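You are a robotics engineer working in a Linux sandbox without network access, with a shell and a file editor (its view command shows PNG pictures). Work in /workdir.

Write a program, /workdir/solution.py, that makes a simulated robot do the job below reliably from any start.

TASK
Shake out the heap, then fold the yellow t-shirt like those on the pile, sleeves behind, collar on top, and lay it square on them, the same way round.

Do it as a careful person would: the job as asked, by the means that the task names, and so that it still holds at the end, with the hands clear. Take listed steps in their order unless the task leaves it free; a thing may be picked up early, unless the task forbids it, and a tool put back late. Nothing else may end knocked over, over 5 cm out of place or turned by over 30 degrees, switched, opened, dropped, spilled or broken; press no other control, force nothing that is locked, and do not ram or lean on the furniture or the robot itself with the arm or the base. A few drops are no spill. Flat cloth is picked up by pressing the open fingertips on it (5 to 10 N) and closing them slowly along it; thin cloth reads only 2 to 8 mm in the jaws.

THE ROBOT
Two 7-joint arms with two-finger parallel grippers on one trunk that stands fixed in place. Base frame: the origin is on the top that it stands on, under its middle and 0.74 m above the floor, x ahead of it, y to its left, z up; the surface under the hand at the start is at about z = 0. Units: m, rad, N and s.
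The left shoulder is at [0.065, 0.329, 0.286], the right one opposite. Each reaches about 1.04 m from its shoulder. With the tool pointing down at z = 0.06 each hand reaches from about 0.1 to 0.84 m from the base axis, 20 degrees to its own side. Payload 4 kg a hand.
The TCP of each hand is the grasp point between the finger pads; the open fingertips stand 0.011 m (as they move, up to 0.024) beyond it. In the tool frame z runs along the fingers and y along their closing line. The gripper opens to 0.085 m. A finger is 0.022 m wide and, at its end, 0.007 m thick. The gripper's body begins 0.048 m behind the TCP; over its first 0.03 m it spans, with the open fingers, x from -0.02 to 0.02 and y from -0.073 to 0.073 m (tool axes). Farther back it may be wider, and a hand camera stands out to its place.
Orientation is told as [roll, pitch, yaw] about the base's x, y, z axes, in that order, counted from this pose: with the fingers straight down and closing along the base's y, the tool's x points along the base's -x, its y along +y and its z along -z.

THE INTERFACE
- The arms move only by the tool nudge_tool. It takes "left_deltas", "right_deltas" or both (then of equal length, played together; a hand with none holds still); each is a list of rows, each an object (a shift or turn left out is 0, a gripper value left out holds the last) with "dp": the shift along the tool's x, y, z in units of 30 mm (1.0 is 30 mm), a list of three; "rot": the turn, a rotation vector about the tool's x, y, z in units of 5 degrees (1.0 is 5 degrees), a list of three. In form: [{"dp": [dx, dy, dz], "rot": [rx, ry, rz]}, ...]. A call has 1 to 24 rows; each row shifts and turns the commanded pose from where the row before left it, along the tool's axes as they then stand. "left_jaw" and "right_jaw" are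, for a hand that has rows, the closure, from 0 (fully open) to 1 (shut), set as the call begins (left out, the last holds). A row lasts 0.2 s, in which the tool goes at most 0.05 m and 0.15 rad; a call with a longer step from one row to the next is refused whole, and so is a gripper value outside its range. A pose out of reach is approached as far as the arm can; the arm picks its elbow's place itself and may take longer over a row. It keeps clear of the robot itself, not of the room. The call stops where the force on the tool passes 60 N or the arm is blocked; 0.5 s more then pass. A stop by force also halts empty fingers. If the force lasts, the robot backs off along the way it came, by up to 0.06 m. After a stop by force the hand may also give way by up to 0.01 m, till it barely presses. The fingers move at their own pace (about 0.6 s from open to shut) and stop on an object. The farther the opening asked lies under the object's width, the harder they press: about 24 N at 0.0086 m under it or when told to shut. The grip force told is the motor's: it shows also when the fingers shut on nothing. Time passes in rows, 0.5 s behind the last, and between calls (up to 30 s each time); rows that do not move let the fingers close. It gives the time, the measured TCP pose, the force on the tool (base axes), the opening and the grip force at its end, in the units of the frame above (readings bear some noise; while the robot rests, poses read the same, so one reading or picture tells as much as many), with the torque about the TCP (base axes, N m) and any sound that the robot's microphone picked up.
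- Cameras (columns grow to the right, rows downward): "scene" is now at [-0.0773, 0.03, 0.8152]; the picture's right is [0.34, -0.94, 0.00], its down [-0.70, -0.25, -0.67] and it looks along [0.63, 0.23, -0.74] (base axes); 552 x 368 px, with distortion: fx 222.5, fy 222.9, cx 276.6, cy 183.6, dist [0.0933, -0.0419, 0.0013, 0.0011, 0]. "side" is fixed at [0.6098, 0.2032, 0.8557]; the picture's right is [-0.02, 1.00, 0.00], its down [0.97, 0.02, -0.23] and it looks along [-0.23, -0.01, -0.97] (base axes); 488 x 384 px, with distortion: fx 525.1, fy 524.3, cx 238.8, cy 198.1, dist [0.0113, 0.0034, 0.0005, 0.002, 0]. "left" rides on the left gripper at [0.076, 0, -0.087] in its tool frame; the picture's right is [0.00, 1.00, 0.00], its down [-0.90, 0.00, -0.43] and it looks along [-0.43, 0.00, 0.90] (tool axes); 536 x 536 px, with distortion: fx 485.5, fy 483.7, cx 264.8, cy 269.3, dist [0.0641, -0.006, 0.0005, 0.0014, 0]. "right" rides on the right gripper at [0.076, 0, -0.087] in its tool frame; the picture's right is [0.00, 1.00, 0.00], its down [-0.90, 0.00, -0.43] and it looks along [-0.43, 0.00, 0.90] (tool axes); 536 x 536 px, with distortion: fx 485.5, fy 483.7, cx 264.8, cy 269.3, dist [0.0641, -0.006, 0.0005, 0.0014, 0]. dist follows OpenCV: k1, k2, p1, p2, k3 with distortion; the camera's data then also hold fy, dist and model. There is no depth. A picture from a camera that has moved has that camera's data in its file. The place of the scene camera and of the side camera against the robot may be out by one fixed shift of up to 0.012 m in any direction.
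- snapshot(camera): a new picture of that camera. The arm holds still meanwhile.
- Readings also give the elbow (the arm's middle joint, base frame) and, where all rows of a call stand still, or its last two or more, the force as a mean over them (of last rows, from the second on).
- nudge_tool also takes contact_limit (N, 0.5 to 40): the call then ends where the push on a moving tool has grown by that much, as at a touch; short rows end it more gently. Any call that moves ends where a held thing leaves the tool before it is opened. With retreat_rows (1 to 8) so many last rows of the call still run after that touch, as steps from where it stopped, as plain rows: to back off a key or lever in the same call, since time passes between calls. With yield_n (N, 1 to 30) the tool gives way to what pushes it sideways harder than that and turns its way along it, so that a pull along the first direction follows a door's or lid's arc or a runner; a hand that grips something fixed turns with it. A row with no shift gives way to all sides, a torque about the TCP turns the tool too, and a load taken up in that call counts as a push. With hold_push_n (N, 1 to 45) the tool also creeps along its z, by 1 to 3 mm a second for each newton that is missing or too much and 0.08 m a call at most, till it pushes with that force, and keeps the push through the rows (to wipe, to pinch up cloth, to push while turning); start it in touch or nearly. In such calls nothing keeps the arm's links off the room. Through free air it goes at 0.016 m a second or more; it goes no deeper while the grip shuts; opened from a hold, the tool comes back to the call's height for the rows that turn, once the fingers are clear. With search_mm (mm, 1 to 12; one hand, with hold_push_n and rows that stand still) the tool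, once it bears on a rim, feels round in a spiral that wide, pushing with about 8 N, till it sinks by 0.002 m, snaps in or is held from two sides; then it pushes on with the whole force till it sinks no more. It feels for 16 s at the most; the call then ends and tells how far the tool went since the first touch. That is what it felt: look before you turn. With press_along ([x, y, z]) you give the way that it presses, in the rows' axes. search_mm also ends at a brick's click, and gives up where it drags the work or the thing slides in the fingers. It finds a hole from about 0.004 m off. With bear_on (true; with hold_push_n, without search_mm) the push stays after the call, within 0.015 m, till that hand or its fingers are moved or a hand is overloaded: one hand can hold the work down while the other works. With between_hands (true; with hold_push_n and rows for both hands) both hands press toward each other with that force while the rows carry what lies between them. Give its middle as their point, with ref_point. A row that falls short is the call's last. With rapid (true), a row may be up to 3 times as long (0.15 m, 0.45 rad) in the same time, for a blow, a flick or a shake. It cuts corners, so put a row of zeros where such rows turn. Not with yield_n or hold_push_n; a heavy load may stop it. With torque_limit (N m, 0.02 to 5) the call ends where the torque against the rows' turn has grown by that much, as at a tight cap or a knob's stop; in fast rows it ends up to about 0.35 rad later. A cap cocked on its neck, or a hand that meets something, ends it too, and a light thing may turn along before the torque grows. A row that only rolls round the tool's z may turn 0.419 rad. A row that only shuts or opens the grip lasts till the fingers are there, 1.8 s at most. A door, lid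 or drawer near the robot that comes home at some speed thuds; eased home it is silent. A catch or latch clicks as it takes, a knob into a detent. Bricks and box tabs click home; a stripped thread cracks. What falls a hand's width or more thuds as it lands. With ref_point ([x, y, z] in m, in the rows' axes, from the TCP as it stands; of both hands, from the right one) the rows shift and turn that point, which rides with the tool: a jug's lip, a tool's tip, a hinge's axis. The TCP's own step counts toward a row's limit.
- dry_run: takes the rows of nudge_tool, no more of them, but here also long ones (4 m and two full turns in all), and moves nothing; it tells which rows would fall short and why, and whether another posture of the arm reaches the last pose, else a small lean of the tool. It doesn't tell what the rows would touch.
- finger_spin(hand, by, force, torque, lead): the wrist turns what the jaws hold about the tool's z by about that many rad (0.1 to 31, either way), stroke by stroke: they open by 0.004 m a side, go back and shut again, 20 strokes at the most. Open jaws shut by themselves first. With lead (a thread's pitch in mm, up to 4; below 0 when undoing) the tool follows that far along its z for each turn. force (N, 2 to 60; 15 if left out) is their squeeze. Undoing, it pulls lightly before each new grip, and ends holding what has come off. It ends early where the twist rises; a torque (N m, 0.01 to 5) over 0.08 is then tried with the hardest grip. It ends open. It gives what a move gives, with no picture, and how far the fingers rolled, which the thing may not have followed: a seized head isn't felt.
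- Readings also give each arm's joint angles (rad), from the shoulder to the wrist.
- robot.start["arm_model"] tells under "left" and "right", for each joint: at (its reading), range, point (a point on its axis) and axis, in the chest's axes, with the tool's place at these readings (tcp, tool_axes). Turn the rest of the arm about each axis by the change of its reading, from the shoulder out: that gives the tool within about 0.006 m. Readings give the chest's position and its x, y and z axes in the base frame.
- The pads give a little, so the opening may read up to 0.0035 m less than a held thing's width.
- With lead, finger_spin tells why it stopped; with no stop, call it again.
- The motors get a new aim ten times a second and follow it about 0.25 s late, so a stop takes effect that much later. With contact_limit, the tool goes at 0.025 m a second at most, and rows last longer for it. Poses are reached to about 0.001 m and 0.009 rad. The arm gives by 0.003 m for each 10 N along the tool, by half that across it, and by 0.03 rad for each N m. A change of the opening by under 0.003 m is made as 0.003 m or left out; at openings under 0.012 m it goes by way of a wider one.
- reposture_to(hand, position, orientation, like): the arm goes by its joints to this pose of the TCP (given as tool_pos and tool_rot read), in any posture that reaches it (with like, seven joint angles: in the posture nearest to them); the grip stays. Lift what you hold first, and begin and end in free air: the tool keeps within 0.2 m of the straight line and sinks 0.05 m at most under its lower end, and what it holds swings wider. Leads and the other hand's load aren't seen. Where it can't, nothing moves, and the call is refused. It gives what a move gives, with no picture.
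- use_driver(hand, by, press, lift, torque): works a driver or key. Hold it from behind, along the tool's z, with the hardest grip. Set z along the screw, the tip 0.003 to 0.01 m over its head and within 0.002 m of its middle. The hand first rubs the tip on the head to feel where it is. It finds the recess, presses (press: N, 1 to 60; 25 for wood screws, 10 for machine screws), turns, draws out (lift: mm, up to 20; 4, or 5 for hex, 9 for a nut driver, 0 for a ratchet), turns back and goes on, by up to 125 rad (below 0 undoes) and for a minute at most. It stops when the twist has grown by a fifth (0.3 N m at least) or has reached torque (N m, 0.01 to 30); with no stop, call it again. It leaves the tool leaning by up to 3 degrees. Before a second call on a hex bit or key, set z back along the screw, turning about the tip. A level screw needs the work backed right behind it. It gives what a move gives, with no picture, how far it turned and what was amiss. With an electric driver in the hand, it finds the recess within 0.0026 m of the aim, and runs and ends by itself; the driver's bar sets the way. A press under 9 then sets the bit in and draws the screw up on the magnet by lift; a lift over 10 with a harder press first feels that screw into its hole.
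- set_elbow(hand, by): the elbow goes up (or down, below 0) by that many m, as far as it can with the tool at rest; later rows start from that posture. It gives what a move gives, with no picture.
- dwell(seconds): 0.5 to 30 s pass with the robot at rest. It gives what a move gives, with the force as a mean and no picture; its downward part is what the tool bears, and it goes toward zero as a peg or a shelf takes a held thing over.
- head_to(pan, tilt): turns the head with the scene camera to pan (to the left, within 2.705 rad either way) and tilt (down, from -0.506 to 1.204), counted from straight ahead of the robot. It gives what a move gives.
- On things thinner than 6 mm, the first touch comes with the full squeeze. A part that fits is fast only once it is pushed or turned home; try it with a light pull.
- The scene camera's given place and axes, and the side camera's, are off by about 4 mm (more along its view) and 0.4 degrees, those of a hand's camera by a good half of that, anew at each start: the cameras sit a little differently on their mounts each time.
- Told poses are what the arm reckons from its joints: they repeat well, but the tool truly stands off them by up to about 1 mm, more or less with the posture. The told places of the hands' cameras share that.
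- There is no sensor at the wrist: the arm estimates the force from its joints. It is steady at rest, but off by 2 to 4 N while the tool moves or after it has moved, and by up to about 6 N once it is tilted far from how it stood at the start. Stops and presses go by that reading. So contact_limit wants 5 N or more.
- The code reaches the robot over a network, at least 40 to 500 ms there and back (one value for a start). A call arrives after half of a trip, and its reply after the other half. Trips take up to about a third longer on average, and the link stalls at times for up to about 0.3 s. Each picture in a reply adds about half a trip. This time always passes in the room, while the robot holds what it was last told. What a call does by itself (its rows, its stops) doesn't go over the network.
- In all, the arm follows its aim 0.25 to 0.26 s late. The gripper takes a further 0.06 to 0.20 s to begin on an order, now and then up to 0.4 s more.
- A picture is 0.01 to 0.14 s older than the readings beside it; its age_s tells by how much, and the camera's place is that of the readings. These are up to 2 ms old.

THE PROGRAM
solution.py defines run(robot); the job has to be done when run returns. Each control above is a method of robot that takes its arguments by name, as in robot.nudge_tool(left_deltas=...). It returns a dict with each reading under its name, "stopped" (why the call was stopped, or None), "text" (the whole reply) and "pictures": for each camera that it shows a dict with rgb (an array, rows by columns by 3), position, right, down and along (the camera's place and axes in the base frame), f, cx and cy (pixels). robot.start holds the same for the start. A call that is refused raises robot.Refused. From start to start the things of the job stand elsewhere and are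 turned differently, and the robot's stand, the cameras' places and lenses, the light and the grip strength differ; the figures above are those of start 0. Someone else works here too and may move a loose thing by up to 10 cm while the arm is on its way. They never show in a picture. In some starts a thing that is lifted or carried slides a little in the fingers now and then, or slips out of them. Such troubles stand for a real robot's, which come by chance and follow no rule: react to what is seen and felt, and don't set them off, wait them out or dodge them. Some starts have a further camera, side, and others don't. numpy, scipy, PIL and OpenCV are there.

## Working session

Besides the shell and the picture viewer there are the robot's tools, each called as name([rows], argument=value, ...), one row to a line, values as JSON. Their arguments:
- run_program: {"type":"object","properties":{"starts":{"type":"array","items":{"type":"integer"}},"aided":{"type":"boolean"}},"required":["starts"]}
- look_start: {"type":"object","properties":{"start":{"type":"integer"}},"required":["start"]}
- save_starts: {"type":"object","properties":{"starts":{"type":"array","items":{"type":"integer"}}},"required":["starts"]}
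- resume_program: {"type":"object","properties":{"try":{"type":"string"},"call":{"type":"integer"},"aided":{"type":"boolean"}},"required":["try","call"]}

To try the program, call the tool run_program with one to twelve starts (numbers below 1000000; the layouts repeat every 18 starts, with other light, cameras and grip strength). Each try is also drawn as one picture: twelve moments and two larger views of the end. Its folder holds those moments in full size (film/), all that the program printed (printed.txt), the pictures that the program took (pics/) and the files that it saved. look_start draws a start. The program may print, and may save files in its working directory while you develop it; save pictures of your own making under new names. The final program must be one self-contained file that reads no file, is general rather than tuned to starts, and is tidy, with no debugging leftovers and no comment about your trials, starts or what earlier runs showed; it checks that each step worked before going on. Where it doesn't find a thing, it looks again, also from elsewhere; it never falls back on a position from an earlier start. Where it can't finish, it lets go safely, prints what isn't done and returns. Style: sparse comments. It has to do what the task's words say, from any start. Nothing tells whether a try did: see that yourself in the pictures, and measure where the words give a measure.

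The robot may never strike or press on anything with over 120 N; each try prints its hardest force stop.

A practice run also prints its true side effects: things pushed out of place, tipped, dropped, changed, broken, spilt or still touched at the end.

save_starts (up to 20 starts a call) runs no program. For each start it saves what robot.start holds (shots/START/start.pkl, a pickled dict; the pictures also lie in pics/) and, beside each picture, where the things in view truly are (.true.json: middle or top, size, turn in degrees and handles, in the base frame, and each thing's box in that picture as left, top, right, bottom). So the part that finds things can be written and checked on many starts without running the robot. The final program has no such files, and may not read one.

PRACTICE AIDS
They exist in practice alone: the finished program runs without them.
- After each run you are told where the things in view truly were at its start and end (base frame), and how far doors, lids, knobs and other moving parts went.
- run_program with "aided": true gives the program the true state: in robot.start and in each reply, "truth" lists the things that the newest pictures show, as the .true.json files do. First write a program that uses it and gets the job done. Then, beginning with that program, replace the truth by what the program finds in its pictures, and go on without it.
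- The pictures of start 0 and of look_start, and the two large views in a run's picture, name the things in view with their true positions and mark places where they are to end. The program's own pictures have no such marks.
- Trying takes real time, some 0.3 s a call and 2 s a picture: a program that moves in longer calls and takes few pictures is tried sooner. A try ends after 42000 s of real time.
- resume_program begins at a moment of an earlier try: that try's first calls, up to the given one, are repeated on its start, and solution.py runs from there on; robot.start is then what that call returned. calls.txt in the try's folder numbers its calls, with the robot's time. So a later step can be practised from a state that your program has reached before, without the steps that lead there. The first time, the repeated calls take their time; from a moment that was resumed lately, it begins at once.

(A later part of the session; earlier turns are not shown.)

```bash
cd /workdir/dev; cat src/5_job.py
```

```text
UPRIGHT = (0.0, 0.0)
PATIENCE = 750                    # s after which nothing is begun anew
TOP_LAYERS = 0.005                # the greatest opening with only the packet's upper half in the jaws
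ALL_LAYERS = 0.0057               # the least one that is sure to hold all of it
ALOFT = 0.49                      # height of the fingertips with the shirt hanging clear of all things
STRETCH = 0.004                   # how far each hand draws a held edge outward, to keep it straight


class Hands:
    """Looking, pinching and carrying."""

    def __init__(self, robot):
        self.robot, self.arms = robot, Arms(robot)
        self.room = self.cloth = self.pile = self.line = self.collar = None
        self.yaws = {}

    def view(self, camera):
        reply = self.robot.snapshot(camera=camera)
        return View(camera, reply['pictures'][camera], self.arms.last)

    def look(self, left, right=None, height=0.58, aside=0.1):
        targets = {'left': left, 'right': left if right is None else right}
        poses = choose({h: look_options(h, targets[h], height, aside) for h in HANDS}, 0.06)[0]
        self.arms.travel(poses, {h: FULL for h in HANDS})
        self.arms.unwind(0.5)
        self.arms.settle({})
        return [self.view(h) for h in HANDS]

    def survey(self):
        """Looks over the table, from more places while the shirt or the pile is missing."""
        views = []
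        for x, left, right in ((0.35, 0.42, -0.15), (0.55, 0.15, -0.45), (0.22, 0.55, 0.0)):
            views += self.look(vec(x, left), vec(x, right)) + [self.view('scene')]
            try:
                self.room = self.room or Room(views)
                self.cloth = Cloth(views, grown(self.room.top, 0.03))
                self.room.update(views, self.cloth)
                if self.pile is None or not (self.cloth.mask & self.pile.mask).any():
                    self.pile = Pile(views, 0.05)
                return
            except Trouble as trouble:
                missing = trouble
        raise missing

    def see_pile(self):
        for _ in range(3):
            near = self.pile.middle
            try:
                self.pile = Pile(self.look(near, height=0.5, aside=0.2))
            except Trouble:
                self.survey()
                continue
            if norm(self.pile.middle - near) < 0.04:
                return
        raise Trouble('the pile is not in sight')

    def see_cloth(self, near=None, z=0.003):
        near = self.cloth.middle if near is None else near
        for _ in range(3):
            views = self.look(near)
            try:
                self.cloth = Cloth(views, grown(self.room.top, 0.03), z)
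            except Trouble:
                self.survey()
            else:
                self.room.update(views, self.cloth)
                if self.cloth.whole:
                    return
            near = self.cloth.middle

    def misfit(self, camera, mask, colour, z, margin, within):
        """The area on which a new picture shows bare table where a thing was, or its colour beside it."""
        *hsv, seen = self.view(camera).on(z)
        rim = grown(mask, margin) & grown(~mask, margin)
        return area(seen & within & ~rim & np.where(mask, green(*hsv), colour(*hsv)))

    def level(self, point):
        """The height of what the cloth rests on."""
        return self.pile.top if sample(grown(self.pile.mask, 0.01), point) else 0.0

    def depth(self, edge, inward, gap, level):
        """How far within the edge a pinch has to begin, to stay on the pile or off other things."""
        depths = np.arange(0, 0.031 if level else 0.016, 0.005)
        edges = edge + inward * depths[:, None]
        if level:
            bad = sample(grown(~self.pile.mask, 0.008), edges + inward * gap)
        else:
            bad = sample(grown(self.room.things, 0.012), edges - inward * 0.007)
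        return depths[-1 if bad.all() else bad.argmin()]

    def pinch(self, grips, gap=0.028, later=None, hover=0.08, scoop=0.08, centred=False):
        """Takes the cloth at its edge; a grip is the point on the edge, the way inward and the slack in that way."""
        arms, options = self.arms, {}
        level = {h: self.level(edge + inward * gap) for h, (edge, inward, _) in grips.items()}
        depth = max(self.depth(edge, inward, gap, level[h]) for h, (edge, inward, _) in grips.items())
        for h, (edge, inward, slack) in grips.items():
            q, cost = pinch_options(h, edge + inward * (depth + gap - 0.003), inward, slack, later[h] if later else (),
                                    0.0 if level[h] else scoop, gap, centred)
            options[h] = self.room.weigh((shifted(q, level[h] * 1.1), cost))
        low = {h: q for h, q in choose(or_parked(options), ROOM, lift=hover)[0].items() if h in grips}
        above = {h: shifted(low[h], hover) if h in low else parked(h) for h in HANDS}
        arms.travel(above, {h: gap for h in low})
        if arms.wound_up(1.3):
            arms.move([{h: shifted(above[h], 0.1) for h in low}])
            arms.unwind(1.3)
            arms.move([above])
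        arms.raise_elbows()
        for h in low:
            near = (norm(GRID - grips[h][0], axis=-1) < 0.07) & (self.cloth.mask | ~self.room.things)
            if self.misfit(h, self.cloth.mask, yellow, level[h] + 0.006, 0.012, near) > 0.0018:
                raise Missed('the shirt has been moved')
        arms.move([{h: shifted(low[h], dz) for h in low} for dz in (0.014, 0.002)], [0.04, 0.006])
        arms.call([{h: shifted(arms.aim[h], 0, k * slide(low[h][3], grips[h][1], gap)) for h in low}
                   for k in [0] * (8 if any(level.values()) else 3) + [0.5, 1]], hold_push_n=7)
        arms.call([{h: shifted(arms.aim[h], 0.0001 * k) for h in low} for k in (1, 2, 3, 4)], {h: 0.0 for h in low})
        self.yaws, self.collar = {h: low[h][3] for h in low}, None
        if not all(0.0006 < arms.opening(h) < 0.025 for h in low):
            self.let_go(np.zeros(2), gap)
            raise Missed('a pinch came up empty')
        if len(low) == 2:
            self.line = unit(self.tip('left') - self.tip('right'))

    def tip(self, h):
        return fingertips(self.arms.aim[h])[:2]

    def held(self):
        """The middle between the hands, and their span."""
        return (self.tip('left') + self.tip('right')) / 2, norm(self.tip('left') - self.tip('right'))

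    def poses(self, targets, before=None):
        """Poses of the holding hands; a target is a point for the fingertips, the turn since the pinch and a lean."""
        before = before or self.arms.aim
        return choose({h: self.room.weigh(carry_options(h, point, self.yaws[h] + turn, lean, before[h]))
                       for h, (point, turn, lean) in targets.items()}, ROOM, before=before)[0]

    def route(self, stops):
        """Stages for both hands on one edge; a stop is its middle, the line to the left hand, span, height and lean."""
        stages, before = [], None
        for middle, line, span, z, lean in stops:
            before = self.poses({h: (vec(*(middle + SIDE[h] * line * span / 2), z), swing(self.line, line), lean)
                                 for h in HANDS}, before)
            stages.append(before)
        return stages

    def turning(self, start, end, line, span, z):
        """Stops that carry the hanging shirt from start to end and turn it to the line."""
        now = self.tip('left') - self.tip('right')
        turn = swing(now, line)
        steps = max(abs(turn) / 0.5, norm(end - start) / 0.2)
        return [(start + (end - start) * k, heading(bearing(now) + turn * k), span, z, UPRIGHT)
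                for k in np.linspace(0, 1, 2 + int(steps))]

    def fold_over(self, ends, way, lean, sweep):
        """Takes the held edge over in an arc, along the way, to each hand's end; after an early slip it goes back."""
        starts, pinched = {h: vec(*self.tip(h), 0) for h in ends}, {h: self.arms.aim[h] for h in ends}

        def target(h, k):
            ahead, rise = (1 - math.cos(k * math.pi)) / 2, 0.42 * math.sin(k * math.pi)
            point = starts[h] + (ends[h] - starts[h]) * vec(ahead, ahead, k) + UP * rise * norm(ends[h] - starts[h])
            # The fold mirrors the cloth in the jaws, so a hand that pinched askew turns as far the other way.
            turn = -wrap(2 * (self.yaws[h] - bearing(perp(way)))) * ahead
            sideways = pinched[h][4:] @ heading(self.yaws[h])
            return point, turn, sideways * heading(self.yaws[h] + turn) - way * lean * k * k

        stages = []
        for k in np.arange(1, 7) / 6:
            stages.append(self.poses({h: target(h, k) for h in ends}, stages[-1] if stages else None))
        try:
            self.arms.move(stages, 0.035, holding=True)
        except Slipped:
            if all(norm(self.tip(h) - starts[h][:2]) < 3 * norm(self.tip(h) - ends[h][:2]) for h in ends):
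                self.arms.move([{h: shifted(q, 0.006) for h, q in pinched.items()}], 0.035)
                self.let_go(-way)
                raise Missed('the shirt slipped out of a hand') from None
            self.arms.move(stages[-1:], 0.035)
        self.let_go(way, sweep=sweep)

    def let_go(self, away, gap=0.03, sweep=(0.018, 0.013)):
        """Opens, and draws the fingers away and up by the sweep, so that the held edge falls flat."""
        aims = {h: self.arms.aim[h] for h in self.yaws}
        dips = {h: 0.002 + gap / 2 * abs(axes(q)[2, 1]) for h, q in aims.items()}
        steps = (0.4, 0, 0), (0.8, 0, 0), (1, 0.002, 0), (1, sweep[0] / 2, sweep[1] / 2), (1, *sweep)
        stages = [{h: shifted(q, dips[h] * k + dz, away * d) for h, q in aims.items()} for k, d, dz in steps]
        stages.append(self.poses({h: (fingertips(q) + vec(*away * 0.01, 0.055), q[3] - self.yaws[h], q[4:])
                                  for h, q in stages[-1].items()}, stages[-1]))
        self.yaws = {}
        with contextlib.suppress(OutOfReach):
            self.arms.move(stages, jaws={h: gap for h in aims})

    def put_down(self):
        """Lowers whatever the hands hold to where it last lay, and lets go."""
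        if not self.yaws:
            return
        tips = np.array([fingertips(self.arms.aim[h]) for h in self.yaws])
        places = tips[:, :2] - tips[:, :2].mean(0) + self.cloth.middle
        for z in (tips[:, 2].max(), self.level(self.cloth.middle) + 0.04):
            poses = self.poses({h: (vec(*place, z), 0, UPRIGHT) for h, place in zip(self.yaws, places)})
            with contextlib.suppress(Trouble, self.robot.Refused):
                self.arms.move([poses], 0.035)
        with contextlib.suppress(Trouble, self.robot.Refused):
            self.let_go(np.zeros(2), 0.05)


class Job(Hands):
    """The steps of the job."""

    def __init__(self, robot):
        super().__init__(robot)
        self.frame = self.packet = self.sides = None
        self.hem_half = self.hem_length = None

    def lay(self, grips, gap, hover, lay, frame, line):
        """Lifts the shirt by two points, shakes it and draws it down into the frame, the left hand along the line."""
        arms, span, hang = self.arms, lay.span, lay.hang
        end, way = frame.at(lay.held), frame.way * np.sign(LENGTH / 2 - lay.held)
        start = end - way * (hang + 0.035)
        turn = swing(grips['left'][0] - grips['right'][0], line)
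        self.pinch(grips, gap, later={h: [(p + SIDE[h] * line * span / 2, turn) for p in (start, end)] for h in HANDS},
                   hover=hover)
        middle, narrow = self.held()
        centre, aloft = self.cloth.middle, (start + end) / 2
        stops = [((2 * middle + centre) / 3, self.line, min(narrow, span), self.level(middle) + 0.13, UPRIGHT)]
        if narrow < span - 0.02:
            arms.move(self.route(stops + [(centre, self.line, narrow, ALOFT, UPRIGHT)]))
            apart = arms.rows(self.route([(centre, self.line, span, ALOFT, UPRIGHT)]), 0.03, 0.1)
            stops = []
            if not arms.call(apart, contact_limit=9):
                span = max(narrow, self.held()[1] - 0.03)
        arms.move(self.route(stops + self.turning(centre, aloft, line, span, ALOFT)))
        arms.raise_elbows()
        shakes = [(aloft + way * d, line, span, ALOFT, UPRIGHT) for d in (0.05, -0.05, 0.05, -0.05, 0.05, 0)]
        arms.move(self.route(shakes), 0.149, rapid=True)
        down = [(start, line, span, hang + 0.02, UPRIGHT), (start + way * 0.05, line, span, hang - 0.04, UPRIGHT),
                (end - way * 0.04, line, span, 0.03, -0.3 * way), (end, line, span, 0.005, -0.5 * way)]
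        arms.move(self.route(down), [0.045, 0.045, 0.045, 0.02])
        self.let_go(way, sweep=(0.032, 0.002))
        self.frame = frame
        self.see_cloth(frame.at(hang / 2))

    def lay_out(self, grips, gap, lay):
        """Lays the shirt so that its hem can be taken next."""
        frame = self.room.place(lay, self.room.place(FROM_HEM))
        self.lay(grips, gap, 0.13, lay, frame, frame.across)

    def shake_out(self, again):
        """Lifts the shirt by two far tips; done again, one of them is the tip that hung lowest."""
        points = self.cloth.outline
        taken = sample(grown(self.room.things, 0.008), points + 0.02 * unit(self.cloth.middle - points))
        left, right = (5 * over(norm(points - SHOULDER[h][:2], axis=1) - 0.82) + taken for h in HANDS)
        score = gaps(points, points) - left[:, None] - right - (points[:, None, 1] < points[:, 1])
        if again:
            low = points @ self.frame.way
            score += 2 * np.maximum(low[:, None], low)
        a, b = points[list(np.unravel_index(score.argmax(), score.shape))]
        self.lay_out({'left': (a, unit(b - a), 0.5), 'right': (b, unit(a - b), 0.5)}, 0.035, FROM_TIPS)

    def lay_from_collar(self):
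        """Lifts the shirt by its collar, so that folds fall open and the seams come back to the sides."""
        collar, self.collar = self.collar, None
        edges = [self.cloth.edge(collar.at(0.1, k * 0.056), collar.way, 0.15) for k in (1, -1)]
        if any(edge is None for edge in edges):
            raise Missed('the shirt has been moved')
        edges = min((edges, edges[::-1]), key=lambda e: self.room.pinch_cost(dict(zip(HANDS, e)), collar.way, 0.5))
        self.lay_out({h: (edge, -collar.way, 0.5) for h, edge in zip(HANDS, edges)}, 0.022, FROM_COLLAR)

    def lay_from_hem(self, hem, flip):
        """Lifts the shirt by its hem's corners and lays it flat, the other side up if asked; tells whether it could."""
        edges = {}
        for side in (1, -1):
            outward = side * hem.across
            corner = self.cloth.tip(hem.at(0, side * HALF), hem.way + outward, 0.05) - 0.016 * outward
            edge = self.cloth.edge(corner - hem.way * 0.03, hem.way, 0.05)
            edges[side] = corner if edge is None else edge
        direct = -1 if flip else 1
        points = {k: {h: edges[k * SIDE[h]] for h in HANDS} for k in (1, -1)}
        cost, side = min((8 * (k != direct) + self.room.pinch_cost(points[k], hem.way, 0.5), k) for k in points)
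        if cost > 30 or sample(grown(self.room.things, 0.008), np.array([*edges.values()]) - 0.02 * hem.way).any():
            return False
        frame = self.room.place(FROM_HEM, mirrored=side != direct)
        grips = {h: (point, -hem.way, 0.5) for h, point in points[side].items()}
        self.lay(grips, 0.03, 0.08, FROM_HEM, frame, frame.across * side * direct)
        return True

    def spread(self):
        """Shakes the shirt out and gets it to lie flat on its front."""
        self.frame, done = None, []
        self.see_cloth(z=self.level(self.cloth.middle) + 0.003)
        for left in range(9, -1, -1):
            hem, score = find_hem(self.cloth, self.frame)
            opened_out = self.cloth.area > 0.11
            found = score > 0.75 and (opened_out or done[-1:] != ['hem'])
            if found:
                self.frame = hem.fitted(self.cloth)
                face_up = self.cloth.motif > 0.0012 and hem.local(self.cloth.outline)[0].max() > 0.39
                if lies_flat(self.cloth, self.frame) and not face_up and self.frame.way[0] > -0.1:
                    return
                if done[-2:] == ['hem', 'hem']:
                    self.collar = self.frame.other_end()
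            if not left or self.arms.last['time'] > PATIENCE:
                break
            try:
                if self.collar:
                    self.lay_from_collar()
                    done.append('collar')
                elif done and found and self.lay_from_hem(hem, face_up):
                    done.append('hem')
                else:
                    self.shake_out(done[-1:] == ['tips'])
                    done.append('tips')
            except Missed:
                self.see_cloth(z=self.level(self.cloth.middle) + 0.003)
        raise Trouble('the shirt would not lie flat')

    def refit(self):
        self.see_cloth(self.frame.at(LENGTH / 2))
        self.frame = self.frame.fitted(self.cloth, self.sides.values())
        self.collar = self.frame.other_end()

    def attempt(self, step, look_again):
        """Does a step, which is told how often it has missed, with a fresh look after each miss."""
        for misses in range(4):
            try:
                return step(misses)
            except Missed:
                look_again()
        raise Trouble('the shirt could not be pinched')

    def fold_in(self, side, s):
        """Takes a side's edge at s with one hand and folds it onto the back."""
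        frame, inward = self.frame, -side * self.frame.across
        edge = frame.at(s, side * frame.side(self.cloth, side, s)[0])
        hand = self.room.best_hand(edge + 0.01 * inward, inward)[1]
        self.pinch({hand: (edge, inward, 0.3)})
        s, t = frame.local(self.tip(hand))
        s, line, z = (min(s, 0.024), FOLD - 0.007, 0.011) if s < 0.08 else (s, FOLD + 0.007, 0.018)
        end = vec(*frame.at(s, t - side * 2 * max(side * t - line, 0.018)), z)
        self.fold_over({hand: end}, inward, 0.2, (0.024, 0.009))

    def fold_sleeve(self, side):
        frame = self.frame
        tip = self.cloth.tip(frame.at(0.36, side * SLEEVE), side * frame.across - 0.6 * frame.way, 0.08)
        self.fold_in(side, np.clip(frame.local(tip)[0] - 0.022, 0.31, 0.37))

    def tuck_in(self, side):
        """Folds in what sticks out farthest on a side, as a rule the hem's corner; tells whether there was anything."""
        frame = self.frame
        s = np.arange(0.015, 0.39, 0.005)
        reach = np.convolve(frame.side(self.cloth, side, s), np.ones(3) / 3, 'same')
        if reach.max() < FOLD + 0.022:
            return False
        s = s[reach.argmax()]
        if s < 0.08:
            corner = self.cloth.tip(frame.at(s, side * reach.max()), frame.way + side * frame.across, 0.08)
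            s = frame.local(corner)[0] + 0.021
        self.fold_in(side, s)
        return True

    def fold_side(self, side):
        """Folds a side onto the back, first its sleeve and then the rest."""
        self.sides[side] = np.empty((0, 2))
        self.attempt(lambda _: self.fold_sleeve(side), self.refit)
        self.refit()
        for _ in range(3):
            if not self.attempt(lambda _: self.tuck_in(side), self.refit):
                break
            self.refit()
        if not lies_folded(self.cloth, self.frame, side):
            raise Trouble('a side did not fold straight')
        s = FOLDED_SIDE[:, 0]
        self.sides[side] = np.c_[s, self.frame.side(self.cloth, side, s)]

    def fold_across(self):
        """Folds the collar end over onto the hem, holding the shoulders together with their flaps."""
        frame = self.frame = self.frame.fitted(self.cloth, (FOLDED_SIDE, FOLDED_SIDE))
        if not all(lies_folded(self.cloth, frame, k) for k in (1, -1)):
            raise Trouble('the sides did not fold straight')
        self.hem_half = {h: frame.side(self.cloth, SIDE[h], vec(0.02, 0.035)).mean() for h in HANDS}
        t = np.array([k * np.clip(frame.side(self.cloth, k, 0.385)[0] - 0.018, 0.06, 0.08) for k in (1, -1)])
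        edges = frame.at(frame.ends(self.cloth, t)[1], t)
        later = {h: [(frame.at(0.0, SIDE[h] * GRIP), 0.0)] for h in HANDS}
        self.pinch({h: (edge, frame.way, 0.3) for h, edge in zip(HANDS, edges)}, 0.043, later, scoop=0.11)
        ends = {h: vec(*frame.at(0.0245, frame.local(self.tip(h))[1] + SIDE[h] * STRETCH), 0.015) for h in HANDS}
        self.fold_over(ends, frame.way, 0.1, (0.04, 0.004))

    def fold(self):
        self.sides = {1: OPEN_SIDE, -1: OPEN_SIDE}
        self.fold_side(1)
        self.fold_side(-1)
        self.attempt(lambda _: self.fold_across(), self.refit)

    def see_packet(self, near, way):
        self.see_cloth(near, self.level(near) + 0.015)
        self.packet = Packet(self.cloth, way)
        self.collar = Frame(self.packet.middle + self.packet.way * self.packet.length / 2, self.packet.way)
        if not self.packet.like(self.pile):
            raise Trouble('the folded shirt is not like those on the pile')

    def bring_packet(self, fold, way, span, hang):
        """Carries the hanging packet over the place for its fold."""
        stops = self.turning(self.held()[0], fold, perp(way), span, self.pile.top + hang + 0.035)
        self.arms.move(self.route(stops), 0.035, holding=True)
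        self.arms.raise_elbows()

    def lay_packet(self, fold, way, span, hang, level):
        """Sets the packet's fold down and draws the collar end down along the way, till it lies taut."""
        stops = [(fold + way * k * hang * math.cos(a), level + z + k * hang * math.sin(a), math.cos(a))
                 for a, k, z in ((1.54, 1, 0), (1.1, 0.93, 0.008), (0.7, 0.9, 0.008), (0.35, 0.91, 0.008))]
        stops.append((fold + way * (hang + 0.008), level + 0.013, 1))
        self.arms.move(self.route([(middle, perp(way), span, z, -0.6 * k * way) for middle, z, k in stops]), 0.03)
        self.let_go(way, 0.04)

    def pinch_packet(self, misses):
        """Takes the packet at its collar end, deep enough to have the hem that lies hidden under it."""
        pile, packet, frame = self.pile, self.packet, self.packet.frame
        grips = {h: SIDE[h] * np.clip(self.hem_half[h] - 0.018 - 0.003 * misses, 0.058, 0.077) for h in HANDS}
        edges = frame.ends(self.cloth, [*grips.values()], -0.16)[0]
        inner = max(packet.length / 2 - self.hem_length, edges.max()) + 0.038 + 0.006 * misses
        gap = np.clip(inner - edges.min() + 0.003, 0.048, 0.074)
        outer = max(edges.min(), inner - gap + 0.003)
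        turn = swing(frame.across, perp(pile.way))
        later = {h: [(Frame(pile.middle, pile.way).at(s, grips[h]), turn) for s in (-0.1, 0.1)] for h in HANDS}
        self.pinch({h: (frame.at(outer, grips[h]), -frame.way, 0.3) for h in HANDS}, gap, later,
                   scoop=0.15, centred=True)
        if misses < 2 and min(self.arms.opening(h) for h in HANDS) < TOP_LAYERS:
            self.let_go(frame.way, 0.04)
            raise Missed('a hand has not got all the layers')

    def hem_dropped(self, h):
        """Whether the hand's camera shows cloth ahead of the lifted collar end, where only a fallen hem can be."""
        frame, z = Frame(self.held()[0], perp(self.line)), fingertips(self.arms.aim[h])[2]
        view = self.view(h)
        hue, sat, val, _ = view.on(z - 0.1)
        camera = vec(*view.picture['position'])
        collar = 0.022 + (0.022 - frame.local(camera[:2])[0]) * 0.1 / (camera[2] - z)
        s, t = frame.local(GRID)
        ahead = (s > max(collar, 0.03) + 0.015) & (s < 0.16) & (np.abs(t) < 0.13)
        return area(ahead & opened(yellow(hue, sat, val) & (sat > 0.6), 0.004)) > 0.0013

    def carry_packet(self, misses):
        """Lifts the packet by all its layers and lays it on the pile; where a layer slips, it is put back."""
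        arms, pile, packet, frame = self.arms, self.pile, self.packet, self.packet.frame
        self.pinch_packet(misses)
        pinched = {h: shifted(arms.aim[h], 0.006) for h in HANDS}
        least = {h: min(0.8 * arms.opening(h), ALL_LAYERS) for h in HANDS}
        middle, span = self.held()
        s, t = frame.local(middle)
        hang, fold = packet.length / 2 - s, frame.at(packet.length / 2, t)
        arc = 0.92 * hang * heading(vec(0.35, 0.7, 1.1))
        rise = self.route([(fold + frame.way * ahead, self.line, span, z, UPRIGHT) for ahead, z in arc])
        arms.move(rise, 0.035, holding=True)
        if misses < 2 and any(arms.opening(h) < least[h] or self.hem_dropped(h) for h in HANDS):
            arms.move(rise[-2::-1] + [pinched], 0.03)
            self.let_go(frame.way, 0.04)
            raise Missed('a layer slipped out of a hand')
        span += 2 * STRETCH
        place = Frame(pile.middle, pile.way).at(max(packet.length, pile.length) / 2 - 0.005, t)
        self.bring_packet(place, pile.way, span, hang)
        around = grown(pile.mask, 0.11)
        if misses < 3 and any(self.misfit(h, pile.mask, blue, pile.top, 0.025, around) > 0.0007 for h in HANDS):
            self.bring_packet(fold, frame.way, span, hang)
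            self.lay_packet(fold, frame.way, span, hang, 0.0)
            raise Missed('the pile has been moved')
        self.lay_packet(place, pile.way, span, hang, pile.top)

    def pat(self):
        """Presses the shirt on the pile flat."""
        arms, pile = self.arms, self.pile
        for s in (-0.06, 0.01):
            points = {h: vec(*Frame(pile.middle, pile.way).at(s, SIDE[h] * 0.056), pile.top + 0.015) for h in HANDS}
            options = {h: carry_options(h, points[h], arms.aim[h][3]) for h in HANDS}
            low = choose(options, ROOM, lift=0.055, before=arms.aim)[0]
            above = {h: shifted(low[h], 0.055) for h in HANDS}
            arms.move([above, low], [0.045, 0.02], {h: 0.05 for h in HANDS})
            arms.call([dict(arms.aim)] * 4, hold_push_n=5)
            arms.move([above], 0.03)

    def stack(self):
        """Lays the packet on the pile and checks how it lies."""
        def look():
            self.see_pile()
            self.see_packet(self.frame.at(0.1), self.frame.way)

        look()
        s, t = self.frame.local(self.packet.middle)
        self.hem_length = s + self.packet.length / 2
        self.hem_half = {h: half - SIDE[h] * t for h, half in self.hem_half.items()}
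        self.attempt(self.carry_packet, look)
        with contextlib.suppress(OutOfReach):
            self.pat()
        self.see_packet(self.pile.middle, self.pile.way)
        if np.abs(self.packet.beyond(self.pile)).max() > TOLERANCE or not self.packet.fills(self.pile):
            raise Trouble('the folded shirt is not square on the pile')
        if self.packet.creases() > 0.0008:
            raise Trouble('the folded shirt is not smooth')
```

```bash
cd /workdir/dev; cat src/6_run.py src/8_log.py x6.py mk.sh all.sh ed.py
```

```text
def run(robot):
    job = Job(robot)
    steps = {'found': job.survey, 'shaken out': job.spread, 'folded': job.fold, 'laid neatly on the pile': job.stack}
    for tries_left in range(3, -1, -1):
        undone = list(steps)
        try:
            while undone:
                steps[undone[0]]()
                undone.pop(0)
            break
        except (Trouble, robot.Refused) as trouble:
            job.put_down()
            if not tries_left or job.arms.last['time'] > PATIENCE:
                print(f"The yellow t-shirt is not {', not '.join(undone)}: {trouble}.")
                break
    with contextlib.suppress(Trouble, robot.Refused):
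        job.arms.travel({h: parked(h) for h in HANDS})


# ---- dev only
import os, time
class Logged:
    def __init__(s, robot):
        s.r = robot; s.start = robot.start; s.Refused = robot.Refused; s.f = open('log.txt', 'w'); s.t0 = time.time(); s.n = 0; s.t = 0
    def note(s, *a):
        print('#', *a, file=s.f, flush=True)
    def __getattr__(s, name):
        def call(**kw):
            import traceback
            who = '/'.join(f.name for f in traceback.extract_stack()[:-1] if f.name not in ('run', 'call', 'move', '<module>', '<listcomp>', '<dictcomp>') and 'solution' in f.filename)
            s.n += 1
            try: l = getattr(s.r, name)(**kw)
            except s.Refused as e:
                print(s.n, name, 'REFUSED', e, file=s.f, flush=True); raise
            s.t = l.get('time', s.t)
            if name == 'snapshot':
                for t in l.get('truth') or []:
                    if 'yellow' in t['name']:
                        s.truth = t
                        if getattr(s, 'told', None) != t.get('own_corners'): print('   truth', t.get('centre'), t.get('own_corners'), t.get('neck'), t.get('lies_open'), t.get('top_z'), 'C', t.get('corners'), file=s.f, flush=True)
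                        s.told = t.get('own_corners')
                print(f"{s.n} snap {kw['camera']}", file=s.f, flush=True)
                return l
            known = ('time', 'left_', 'right_', 'chest', 'head pan', 'left joints allow', 'right joints allow', 'stops so far')
            extra = [x for x in l['text'].split('\n') if not x.startswith(known)]
            print(f"{s.n} [{s.t:.1f}|{time.time()-s.t0:.0f}] {name[:5]} {who} {len(kw.get('left_deltas') or kw.get('right_deltas') or [])}", *extra, file=s.f)
            for h in HANDS:
                if h + '_tool_pos' not in l: continue
                R = Rotation.from_euler('xyz', l[h + '_tool_rot']).as_matrix() @ DOWN
                q = to_pose(h, vec(*l[h + '_tool_pos']), R, l[h + '_joint angles'][6])
                print(f"      {h[0]} {l[h+'_tool_pos']} {np.degrees(q[3:]).round().astype(int).tolist()} F{l[h+'_force']} w{l[h+'_grip_width']} q{np.round(l[h+'_joint angles'],2).tolist()}", file=s.f, flush=True)
            return l
        return call
START = int(os.getcwd().split('start')[-1].split('_')[0]) if 'start' in os.getcwd() else 0


def run(robot):
    robot=Logged(robot); job=Job(robot); arms=job.arms
    job.room=Room.__new__(Room); job.room.top=np.ones(GRID.shape[:2],bool); job.room.things=~job.room.top
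    P=job.pile=Pile.__new__(Pile); P.middle,P.way,P.top,P.length,P.width=vec(0.2262,-0.0223),heading(math.radians(2.0)),0.052,0.221,0.181; P.mask=polygon(P.corners(0))
    job.yaws={h:arms.aim[h][3] for h in HANDS}; way=P.way; job.line=perp(way)
    mid,span=job.held(); hang=np.mean([fingertips(arms.aim[h])[2] for h in HANDS])-P.top-0.035; fold=mid-way*0.013; level=P.top
    robot.note('hang',hang,'span',span,'fold',fold)
    exec(VARIANT,{**globals(),**locals()})
    job.cloth=None; job.see_cloth(P.middle,P.top+0.015); K=Packet(job.cloth,way)
    print('packet',K.middle.round(4),'%.1f size %.3f %.3f fill %.2f'%(math.degrees(bearing(K.way)),K.length,K.width,K.fill),(K.beyond(P)*1000).round().astype(int).tolist())
cat /workdir/dev/src/[1-8]*.py /workdir/dev/$1 > /workdir/solution.py
export OMP_NUM_THREADS=1 OPENBLAS_NUM_THREADS=1; python3 t1.py 0 1 2 3 4 5 6 7 8 > /tmp/a.txt 2>&1 & python3 t1.py 9 10 11 12 13 14 15 16 17 > /tmp/b.txt 2>&1; wait; cat /tmp/a.txt /tmp/b.txt
def sub(fn, pairs):
    s=open(fn).read()
    for a,b in pairs:
        assert s.count(a)==1,(fn,a,s.count(a))
        s=s.replace(a,b)
    open(fn,'w').write(s)
def cut(fn,a,b,new):
    s=open(fn).read(); i=s.index(a); j=s.index(b,i) if b else len(s); open(fn,'w').write(s[:i]+new+s[j:])
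```

```bash
cd /workdir/runs; ls -d 019*; cat 019_start394/calls.txt | cut -c1-140 | sed -n 95,175p; cat 019_start394/printed.txt; ls ../dev/toy
```

```text
019_start380
019_start381
019_start382
019_start384
019_start385
019_start386
019_start387
019_start389
019_start390
019_start393
019_start394
019_start395
95 212.5 s snapshot
96 216.3 s nudge_tool
97 218.4 s set_elbow
98 218.7 s snapshot
99 219.1 s snapshot
100 221.5 s nudge_tool
101 223.2 s nudge_tool
102 227.3 s nudge_tool
103 229.4 s nudge_tool
104 229.6 s snapshot
105 230.0 s snapshot
106 233.7 s nudge_tool
107 234.9 s set_elbow
108 235.2 s snapshot
109 235.6 s snapshot
110 238.7 s nudge_tool
111 240.8 s nudge_tool
112 243.2 s nudge_tool
113 244.7 s nudge_tool
114 246.1 s nudge_tool
115 247.9 s nudge_tool
116 249.4 s nudge_tool
117 250.7 s nudge_tool
118 253.9 s nudge_tool
119 257.7 s reposture_to
120 257.9 s snapshot
121 258.2 s snapshot
122 262.0 s nudge_tool
123 265.5 s reposture_to
124 265.7 s snapshot
125 266.1 s snapshot
126 266.4 s snapshot
127 271.3 s nudge_tool
128 275.7 s reposture_to
129 275.9 s snapshot
130 276.2 s snapshot
131 297.0 s nudge_tool
132 298.9 s set_elbow
133 299.1 s snapshot
134 299.5 s snapshot
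135 301.4 s nudge_tool
136 304.2 s nudge_tool
137 307.1 s nudge_tool
138 312.8 s nudge_tool
139 315.6 s nudge_tool
140 321.1 s nudge_tool
141 324.0 s nudge_tool
142 326.8 s nudge_tool
143 330.9 s reposture_to
144 331.1 s snapshot
145 331.4 s snapshot
146 338.1 s nudge_tool
147 338.3 s snapshot
148 338.7 s snapshot
149 341.3 s nudge_tool
150 343.1 s nudge_tool
151 349.4 s nudge_tool
152 353.3 s nudge_tool
153 354.9 s nudge_tool
154 357.0 s nudge_tool
155 360.0 s nudge_tool
156 364.9 s nudge_tool
157 367.7 s nudge_tool
158 373.4 s nudge_tool
159 373.6 s snapshot
160 373.9 s snapshot
161 381.4 s nudge_tool
162 383.9 s set_elbow
163 384.1 s snapshot
164 384.5 s snapshot
165 386.4 s nudge_tool
166 388.1 s nudge_tool
167 390.6 s nudge_tool
168 394.7 s nudge_tool
169 397.7 s nudge_tool
170 400.3 s nudge_tool
171 402.2 s nudge_tool
172 407.7 s nudge_tool
173 409.9 s nudge_tool
174 414.9 s nudge_tool
175 415.2 s snapshot
The yellow t-shirt is not shaken out, not folded, not laid neatly on the pile: a pose is out of reach.
E1.pkl
cmp.py
ev.py
opt.py
rod.py
show.py
v0.py
v1.py
v2.py
```

```bash
cd /workdir/dev; cat fe.py; cat cl.py; cat wb.py; cat x4.py
```

```text
# runs without a log: python3 fe.py RUN starts -> flat/strip/packet/final sheet and measures
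from vl import *
def bare(f):
    p=load(f); v=View.__new__(View); v.camera=f.split('_')[-1][:-4]; v.picture=p; v.maps={}; v.n=int(os.path.basename(f)[:3]); v.file=f
    r,c=p['rgb'].shape[:2]; v.clear=np.zeros((r,c),np.uint8); v.clear[2:-2,2:-2]=1
    y,x=(np.mgrid[:r,:c]-vec(p['cy'],p['cx'])[:,None,None])/p['f']; v.clear[(y>0.12)&(np.abs(x)>0.32)]=0
    return v
def pairs(run):
    fs=[f for f in sorted(glob.glob(run+'/pics/*.png')) if '/000_' not in f and 'scene' not in f]; out=[]
    for a,b in zip(fs,fs[1:]):
        if a.endswith('left.png') and b.endswith('right.png') and all(json.load(open(x[:-3]+'json'))['position'][2]>0.405 for x in (a,b)): out.append([bare(a),bare(b)])
    return out
ALL=np.ones(GRID.shape[:2],bool)
def truepile(S):
    b=lay.truth(int(S)%18)['folded blue t-shirt']; P=Pile.__new__(Pile); P.middle=np.array(b['centre'][:2]); P.way=heading(math.radians(b['yaw']+90)); P.top,P.length,P.width=0.052,0.229,0.189
    return P
if __name__=='__main__':
    px=int(os.environ.get('PX',300)); ims=[]
    for S in sys.argv[2:]:
        Ls=pairs(f'../runs/{sys.argv[1]}_start{S}'); T=truepile(S); L=Ls[-1]
        P=[Pile(x) for x in Ls[::-1][1:4] if x[0].picture['position'][2]<0.55 and abs(x[0].picture['position'][2]-0.5)*abs(x[0].picture['position'][2]-0.42)<1e-3 and area(vote(x,blue,0.044)[0]>0.4)>0.025][0]
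        K=Packet(Cloth(L,ALL,P.top+0.015),P.way)
        print(S,'size %.0f x %.0f (pile seen %.0f x %.0f) fill %.2f turn %+.1f crease %.1f'%(K.length*1e3,K.width*1e3,P.length*1e3,P.width*1e3,K.cloth.area/K.length/K.width,math.degrees(wrap(bearing(K.way)-bearing(T.way))),K.creases()*1e4),'corners vs seen pile',(K.beyond(P)*1e3).round().astype(int).tolist(),'worst vs true %.0f'%(np.abs(K.beyond(T)).max()*1e3))
        for v in L:
            u,w=project(v.picture,vec(*T.middle,0.06))[0].astype(int); im=np.pad(v.picture['rgb'][...,::-1],((200,200),(200,200),(0,0)))[w+60:w+340,u+60:u+340]
            im=cv2.resize(im,(px,px),interpolation=cv2.INTER_CUBIC); cv2.putText(im,S,(3,18),0,0.6,(0,0,0),2); ims.append(im)
    sheet(ims,4)
# per case: packet on table, hanging (both cameras), on pile (both cameras, close-up)
from chk import *
px=int(os.environ.get('PX',270)); ims=[]
def crop(v,c,z,half):
    u,w=project(v.picture,vec(*c,z))[0].astype(int); im=np.pad(v.picture['rgb'][...,::-1],((300,300),(300,300),(0,0)))[w+300-half:w+300+half,u+300-half:u+300+half]
    return cv2.resize(im,(px,px),interpolation=cv2.INTER_CUBIC)
for arg in sys.argv[1:]:
    run=glob.glob(f'../runs/01[3-9]_start{arg}')+glob.glob(f'../runs/02*_start{arg}'); run=sorted(run)[-1] if 0 else [r for r in run if '017_' not in r][0]; T=truepile(arg); Ls=pairs(run)
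    a,b,qs,tips=[x for x in hang(run) if x[3][0][2]>0.2 and norm(x[3][0][:2]-T.middle)<0.17][0]
    n=int(os.path.basename(a)[:3]); bef=[L for L in Ls if L[0].n<n][-1]; aft=[L for L in Ls if L[0].n>n][0]
    row=[crop(bef[0],Cloth(bef,ALL,0.015).middle,0.015,125)]+[cv2.resize(bare(f).picture['rgb'][...,::-1],(px,px)) for f in (a,b)]+[crop(v,T.middle+0.06*T.way,0.06,105) for v in aft]
    cv2.putText(row[0],arg,(3,18),0,0.6,(0,0,0),2); ims+=row
sheet(ims,5)
from fe import *
from multiprocessing import Pool
def hsv(rgb): return cv2.split(cv2.cvtColor(np.float32(rgb).reshape(-1,1,3)/255,cv2.COLOR_RGB2HSV))
def one(run):
    S=int(run.split('start')[-1]); out=[]
    for cam in ('left','right','scene'):
        fs=[f for f in sorted(glob.glob(run+f'/pics/*{cam}.png')) if '/000_' not in f]
        T=[];B=[];Y=[]
        for f in fs[:1]+fs[1::3]:
            p=load(f); 
            if p['position'][2]<0.4: continue
            rgb=cv2.GaussianBlur(p['rgb'],(0,0),1)[::3,::3].reshape(-1,3); h,s,v=(a.ravel() for a in hsv(rgb))
            t=(h>58)&(h<190)&(s<0.5)&(v>0.25); 
            if t.mean()>0.1: T.append(np.median(rgb[t],0))
            b=(h>192)&(h<235)&(s>0.15)&(v>0.3); y=(h>34)&(h<60)&(s>0.56)&(v>0.3)
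            if b.mean()>0.04: B.append(np.median(rgb[b],0))
            if y.mean()>0.04: Y.append(np.median(rgb[y],0))
        if T: out.append((S,cam,np.array(T),np.median(B,0) if B else None,np.median(Y,0) if Y else None))
    return out
if __name__=='__main__':
    R=sum(Pool(2).map(one,sorted(glob.glob('../runs/01[1-689]_start*')+glob.glob('../runs/00[789]_start*'))),[]); import pickle; pickle.dump(R,open('wb.pkl','wb'))
    ch=lambda c:np.log(c[...,[0,2]]/c[...,[1]])
    first=np.array([ch(r[2][0]) for r in R]); print(len(R),'table r/g b/g mean',np.exp(first.mean(0)),'std',first.std(0),'range',np.exp(first.min(0)),np.exp(first.max(0)))
    print('within run std',np.mean([ch(r[2]).std(0) for r in R if len(r[2])>3],0),'first vs median',np.std([ch(r[2][0])-np.median(ch(r[2]),0) for r in R if len(r[2])>3],0))
    ref=np.exp(first.mean(0)); ref=vec(ref[0],1,ref[1])
    for k,name in ((3,'blue'),(4,'yellow')):
        Q=[r for r in R if r[k] is not None]; raw=np.array([r[k] for r in Q]); g=np.array([ref/r[2][0]*r[2][0][1] for r in Q])
        for lab,x in (('raw',raw),('wb',raw*g)):
            h,s,v=hsv(x); print(name,lab,'hue',np.percentile(h,[0,2,50,98,100]).round(),'sat',np.percentile(s,[0,2,50,98,100]).round(2))
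    h,s,v=hsv(np.array([r[2][0] for r in R])); print('table hue',np.percentile(h,[0,2,50,98,100]).round(),'sat',np.percentile(s,[0,2,50,98,100]).round(2)); o=np.argsort(h.ravel()); print([R[i][:2] for i in o[:6]],[R[i][:2] for i in o[-4:]])


def fr(f): return '%s %.1f'%(f.hem.round(3),math.degrees(bearing(f.way)))
Job0,run0=Job,run
class Dev(Job0):
    def note(s,*a): s.robot.note(*a)
    def lay(s,grips,gap,hover,lay,frame,line):
        s.note('lay span %.2f to'%lay.span,fr(frame)); Job0.lay(s,grips,gap,hover,lay,frame,line)
    def see_cloth(s,*a,**k):
        Job0.see_cloth(s,*a,**k); C=s.cloth
        if not s.__dict__.get('flat'):
            hem,score=find_hem(C,s.frame); s.note('cloth area %.3f motif %.0f whole %s hem %.2f'%(C.area,C.motif*1e4,C.whole,score),*((fr(hem.fitted(C)),lies_flat(C,hem.fitted(C))) if hem else ()))
    def spread(s):
        s.flat=False; Job0.spread(s); s.flat=True
    def refit(s):
        Job0.refit(s); f=s.frame; S=np.arange(0.02,0.41,0.04)
        s.note('frame',fr(f),'sides',*[(f.side(s.cloth,k,S)*1000).round().astype(int) for k in (1,-1)],'ends',*(f.ends(s.cloth,np.linspace(-.066,.066,3))*1000).round().astype(int))
    def see_pile(s):
        Job0.see_pile(s); P=s.pile; s.note('pile',P.middle.round(4),'%.1f top %.3f size %.3f %.3f'%(math.degrees(bearing(P.way)),P.top,P.length,P.width))
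    def see_packet(s,*a):
        try: Job0.see_packet(s,*a)
        finally:
            P=s.packet
            if P: s.note('packet',P.middle.round(4),'%.1f size %.3f %.3f fill %.2f motif %.0f'%(math.degrees(bearing(P.way)),P.length,P.width,s.cloth.area/P.length/P.width,s.cloth.motif*1e4),'crease %.1f'%(P.creases()*1e4),'beyond',(P.beyond(s.pile)*1000).round().astype(int).tolist() if norm(P.middle-s.pile.middle)<0.1 else '')
    def pinch(s,*a,**k):
        try: Job0.pinch(s,*a,**k)
        except Missed as e: s.note('missed',e); raise
    def misfit(s,*a):
        r=Job0.misfit(s,*a)
        if r>0.0003: s.note('misfit',a[0],'%.0f'%(r*1e4))
        return r
    def attempt(s,step,again):
        def logged(n):
            try: return step(n)
            except Missed as e: s.note('attempt missed',e); raise
        return Job0.attempt(s,logged,again)
    def put_down(s):
        import sys; s.note('TROUBLE',repr(sys.exc_info()[1])); s.view('scene'); Job0.put_down(s)
        if s.__dict__.get('again'): raise StopIteration
        s.again=True
    def fold(s):
        if s.__dict__.get('again'): s.note('FLAT AGAIN'); raise StopIteration
        Job0.fold(s)
    def stack(s):
        Job0.stack(s); s.note('DONE')
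        if REDO: raise Trouble('forced')
    def fold_in(s,side,at):
        s.note('fold_in',side,'%.3f'%at); Job0.fold_in(s,side,at)
Job=Dev; REDO=False; PATIENCE=300
def run(robot):
    try: run0(Logged(robot))
    except StopIteration: pass
```

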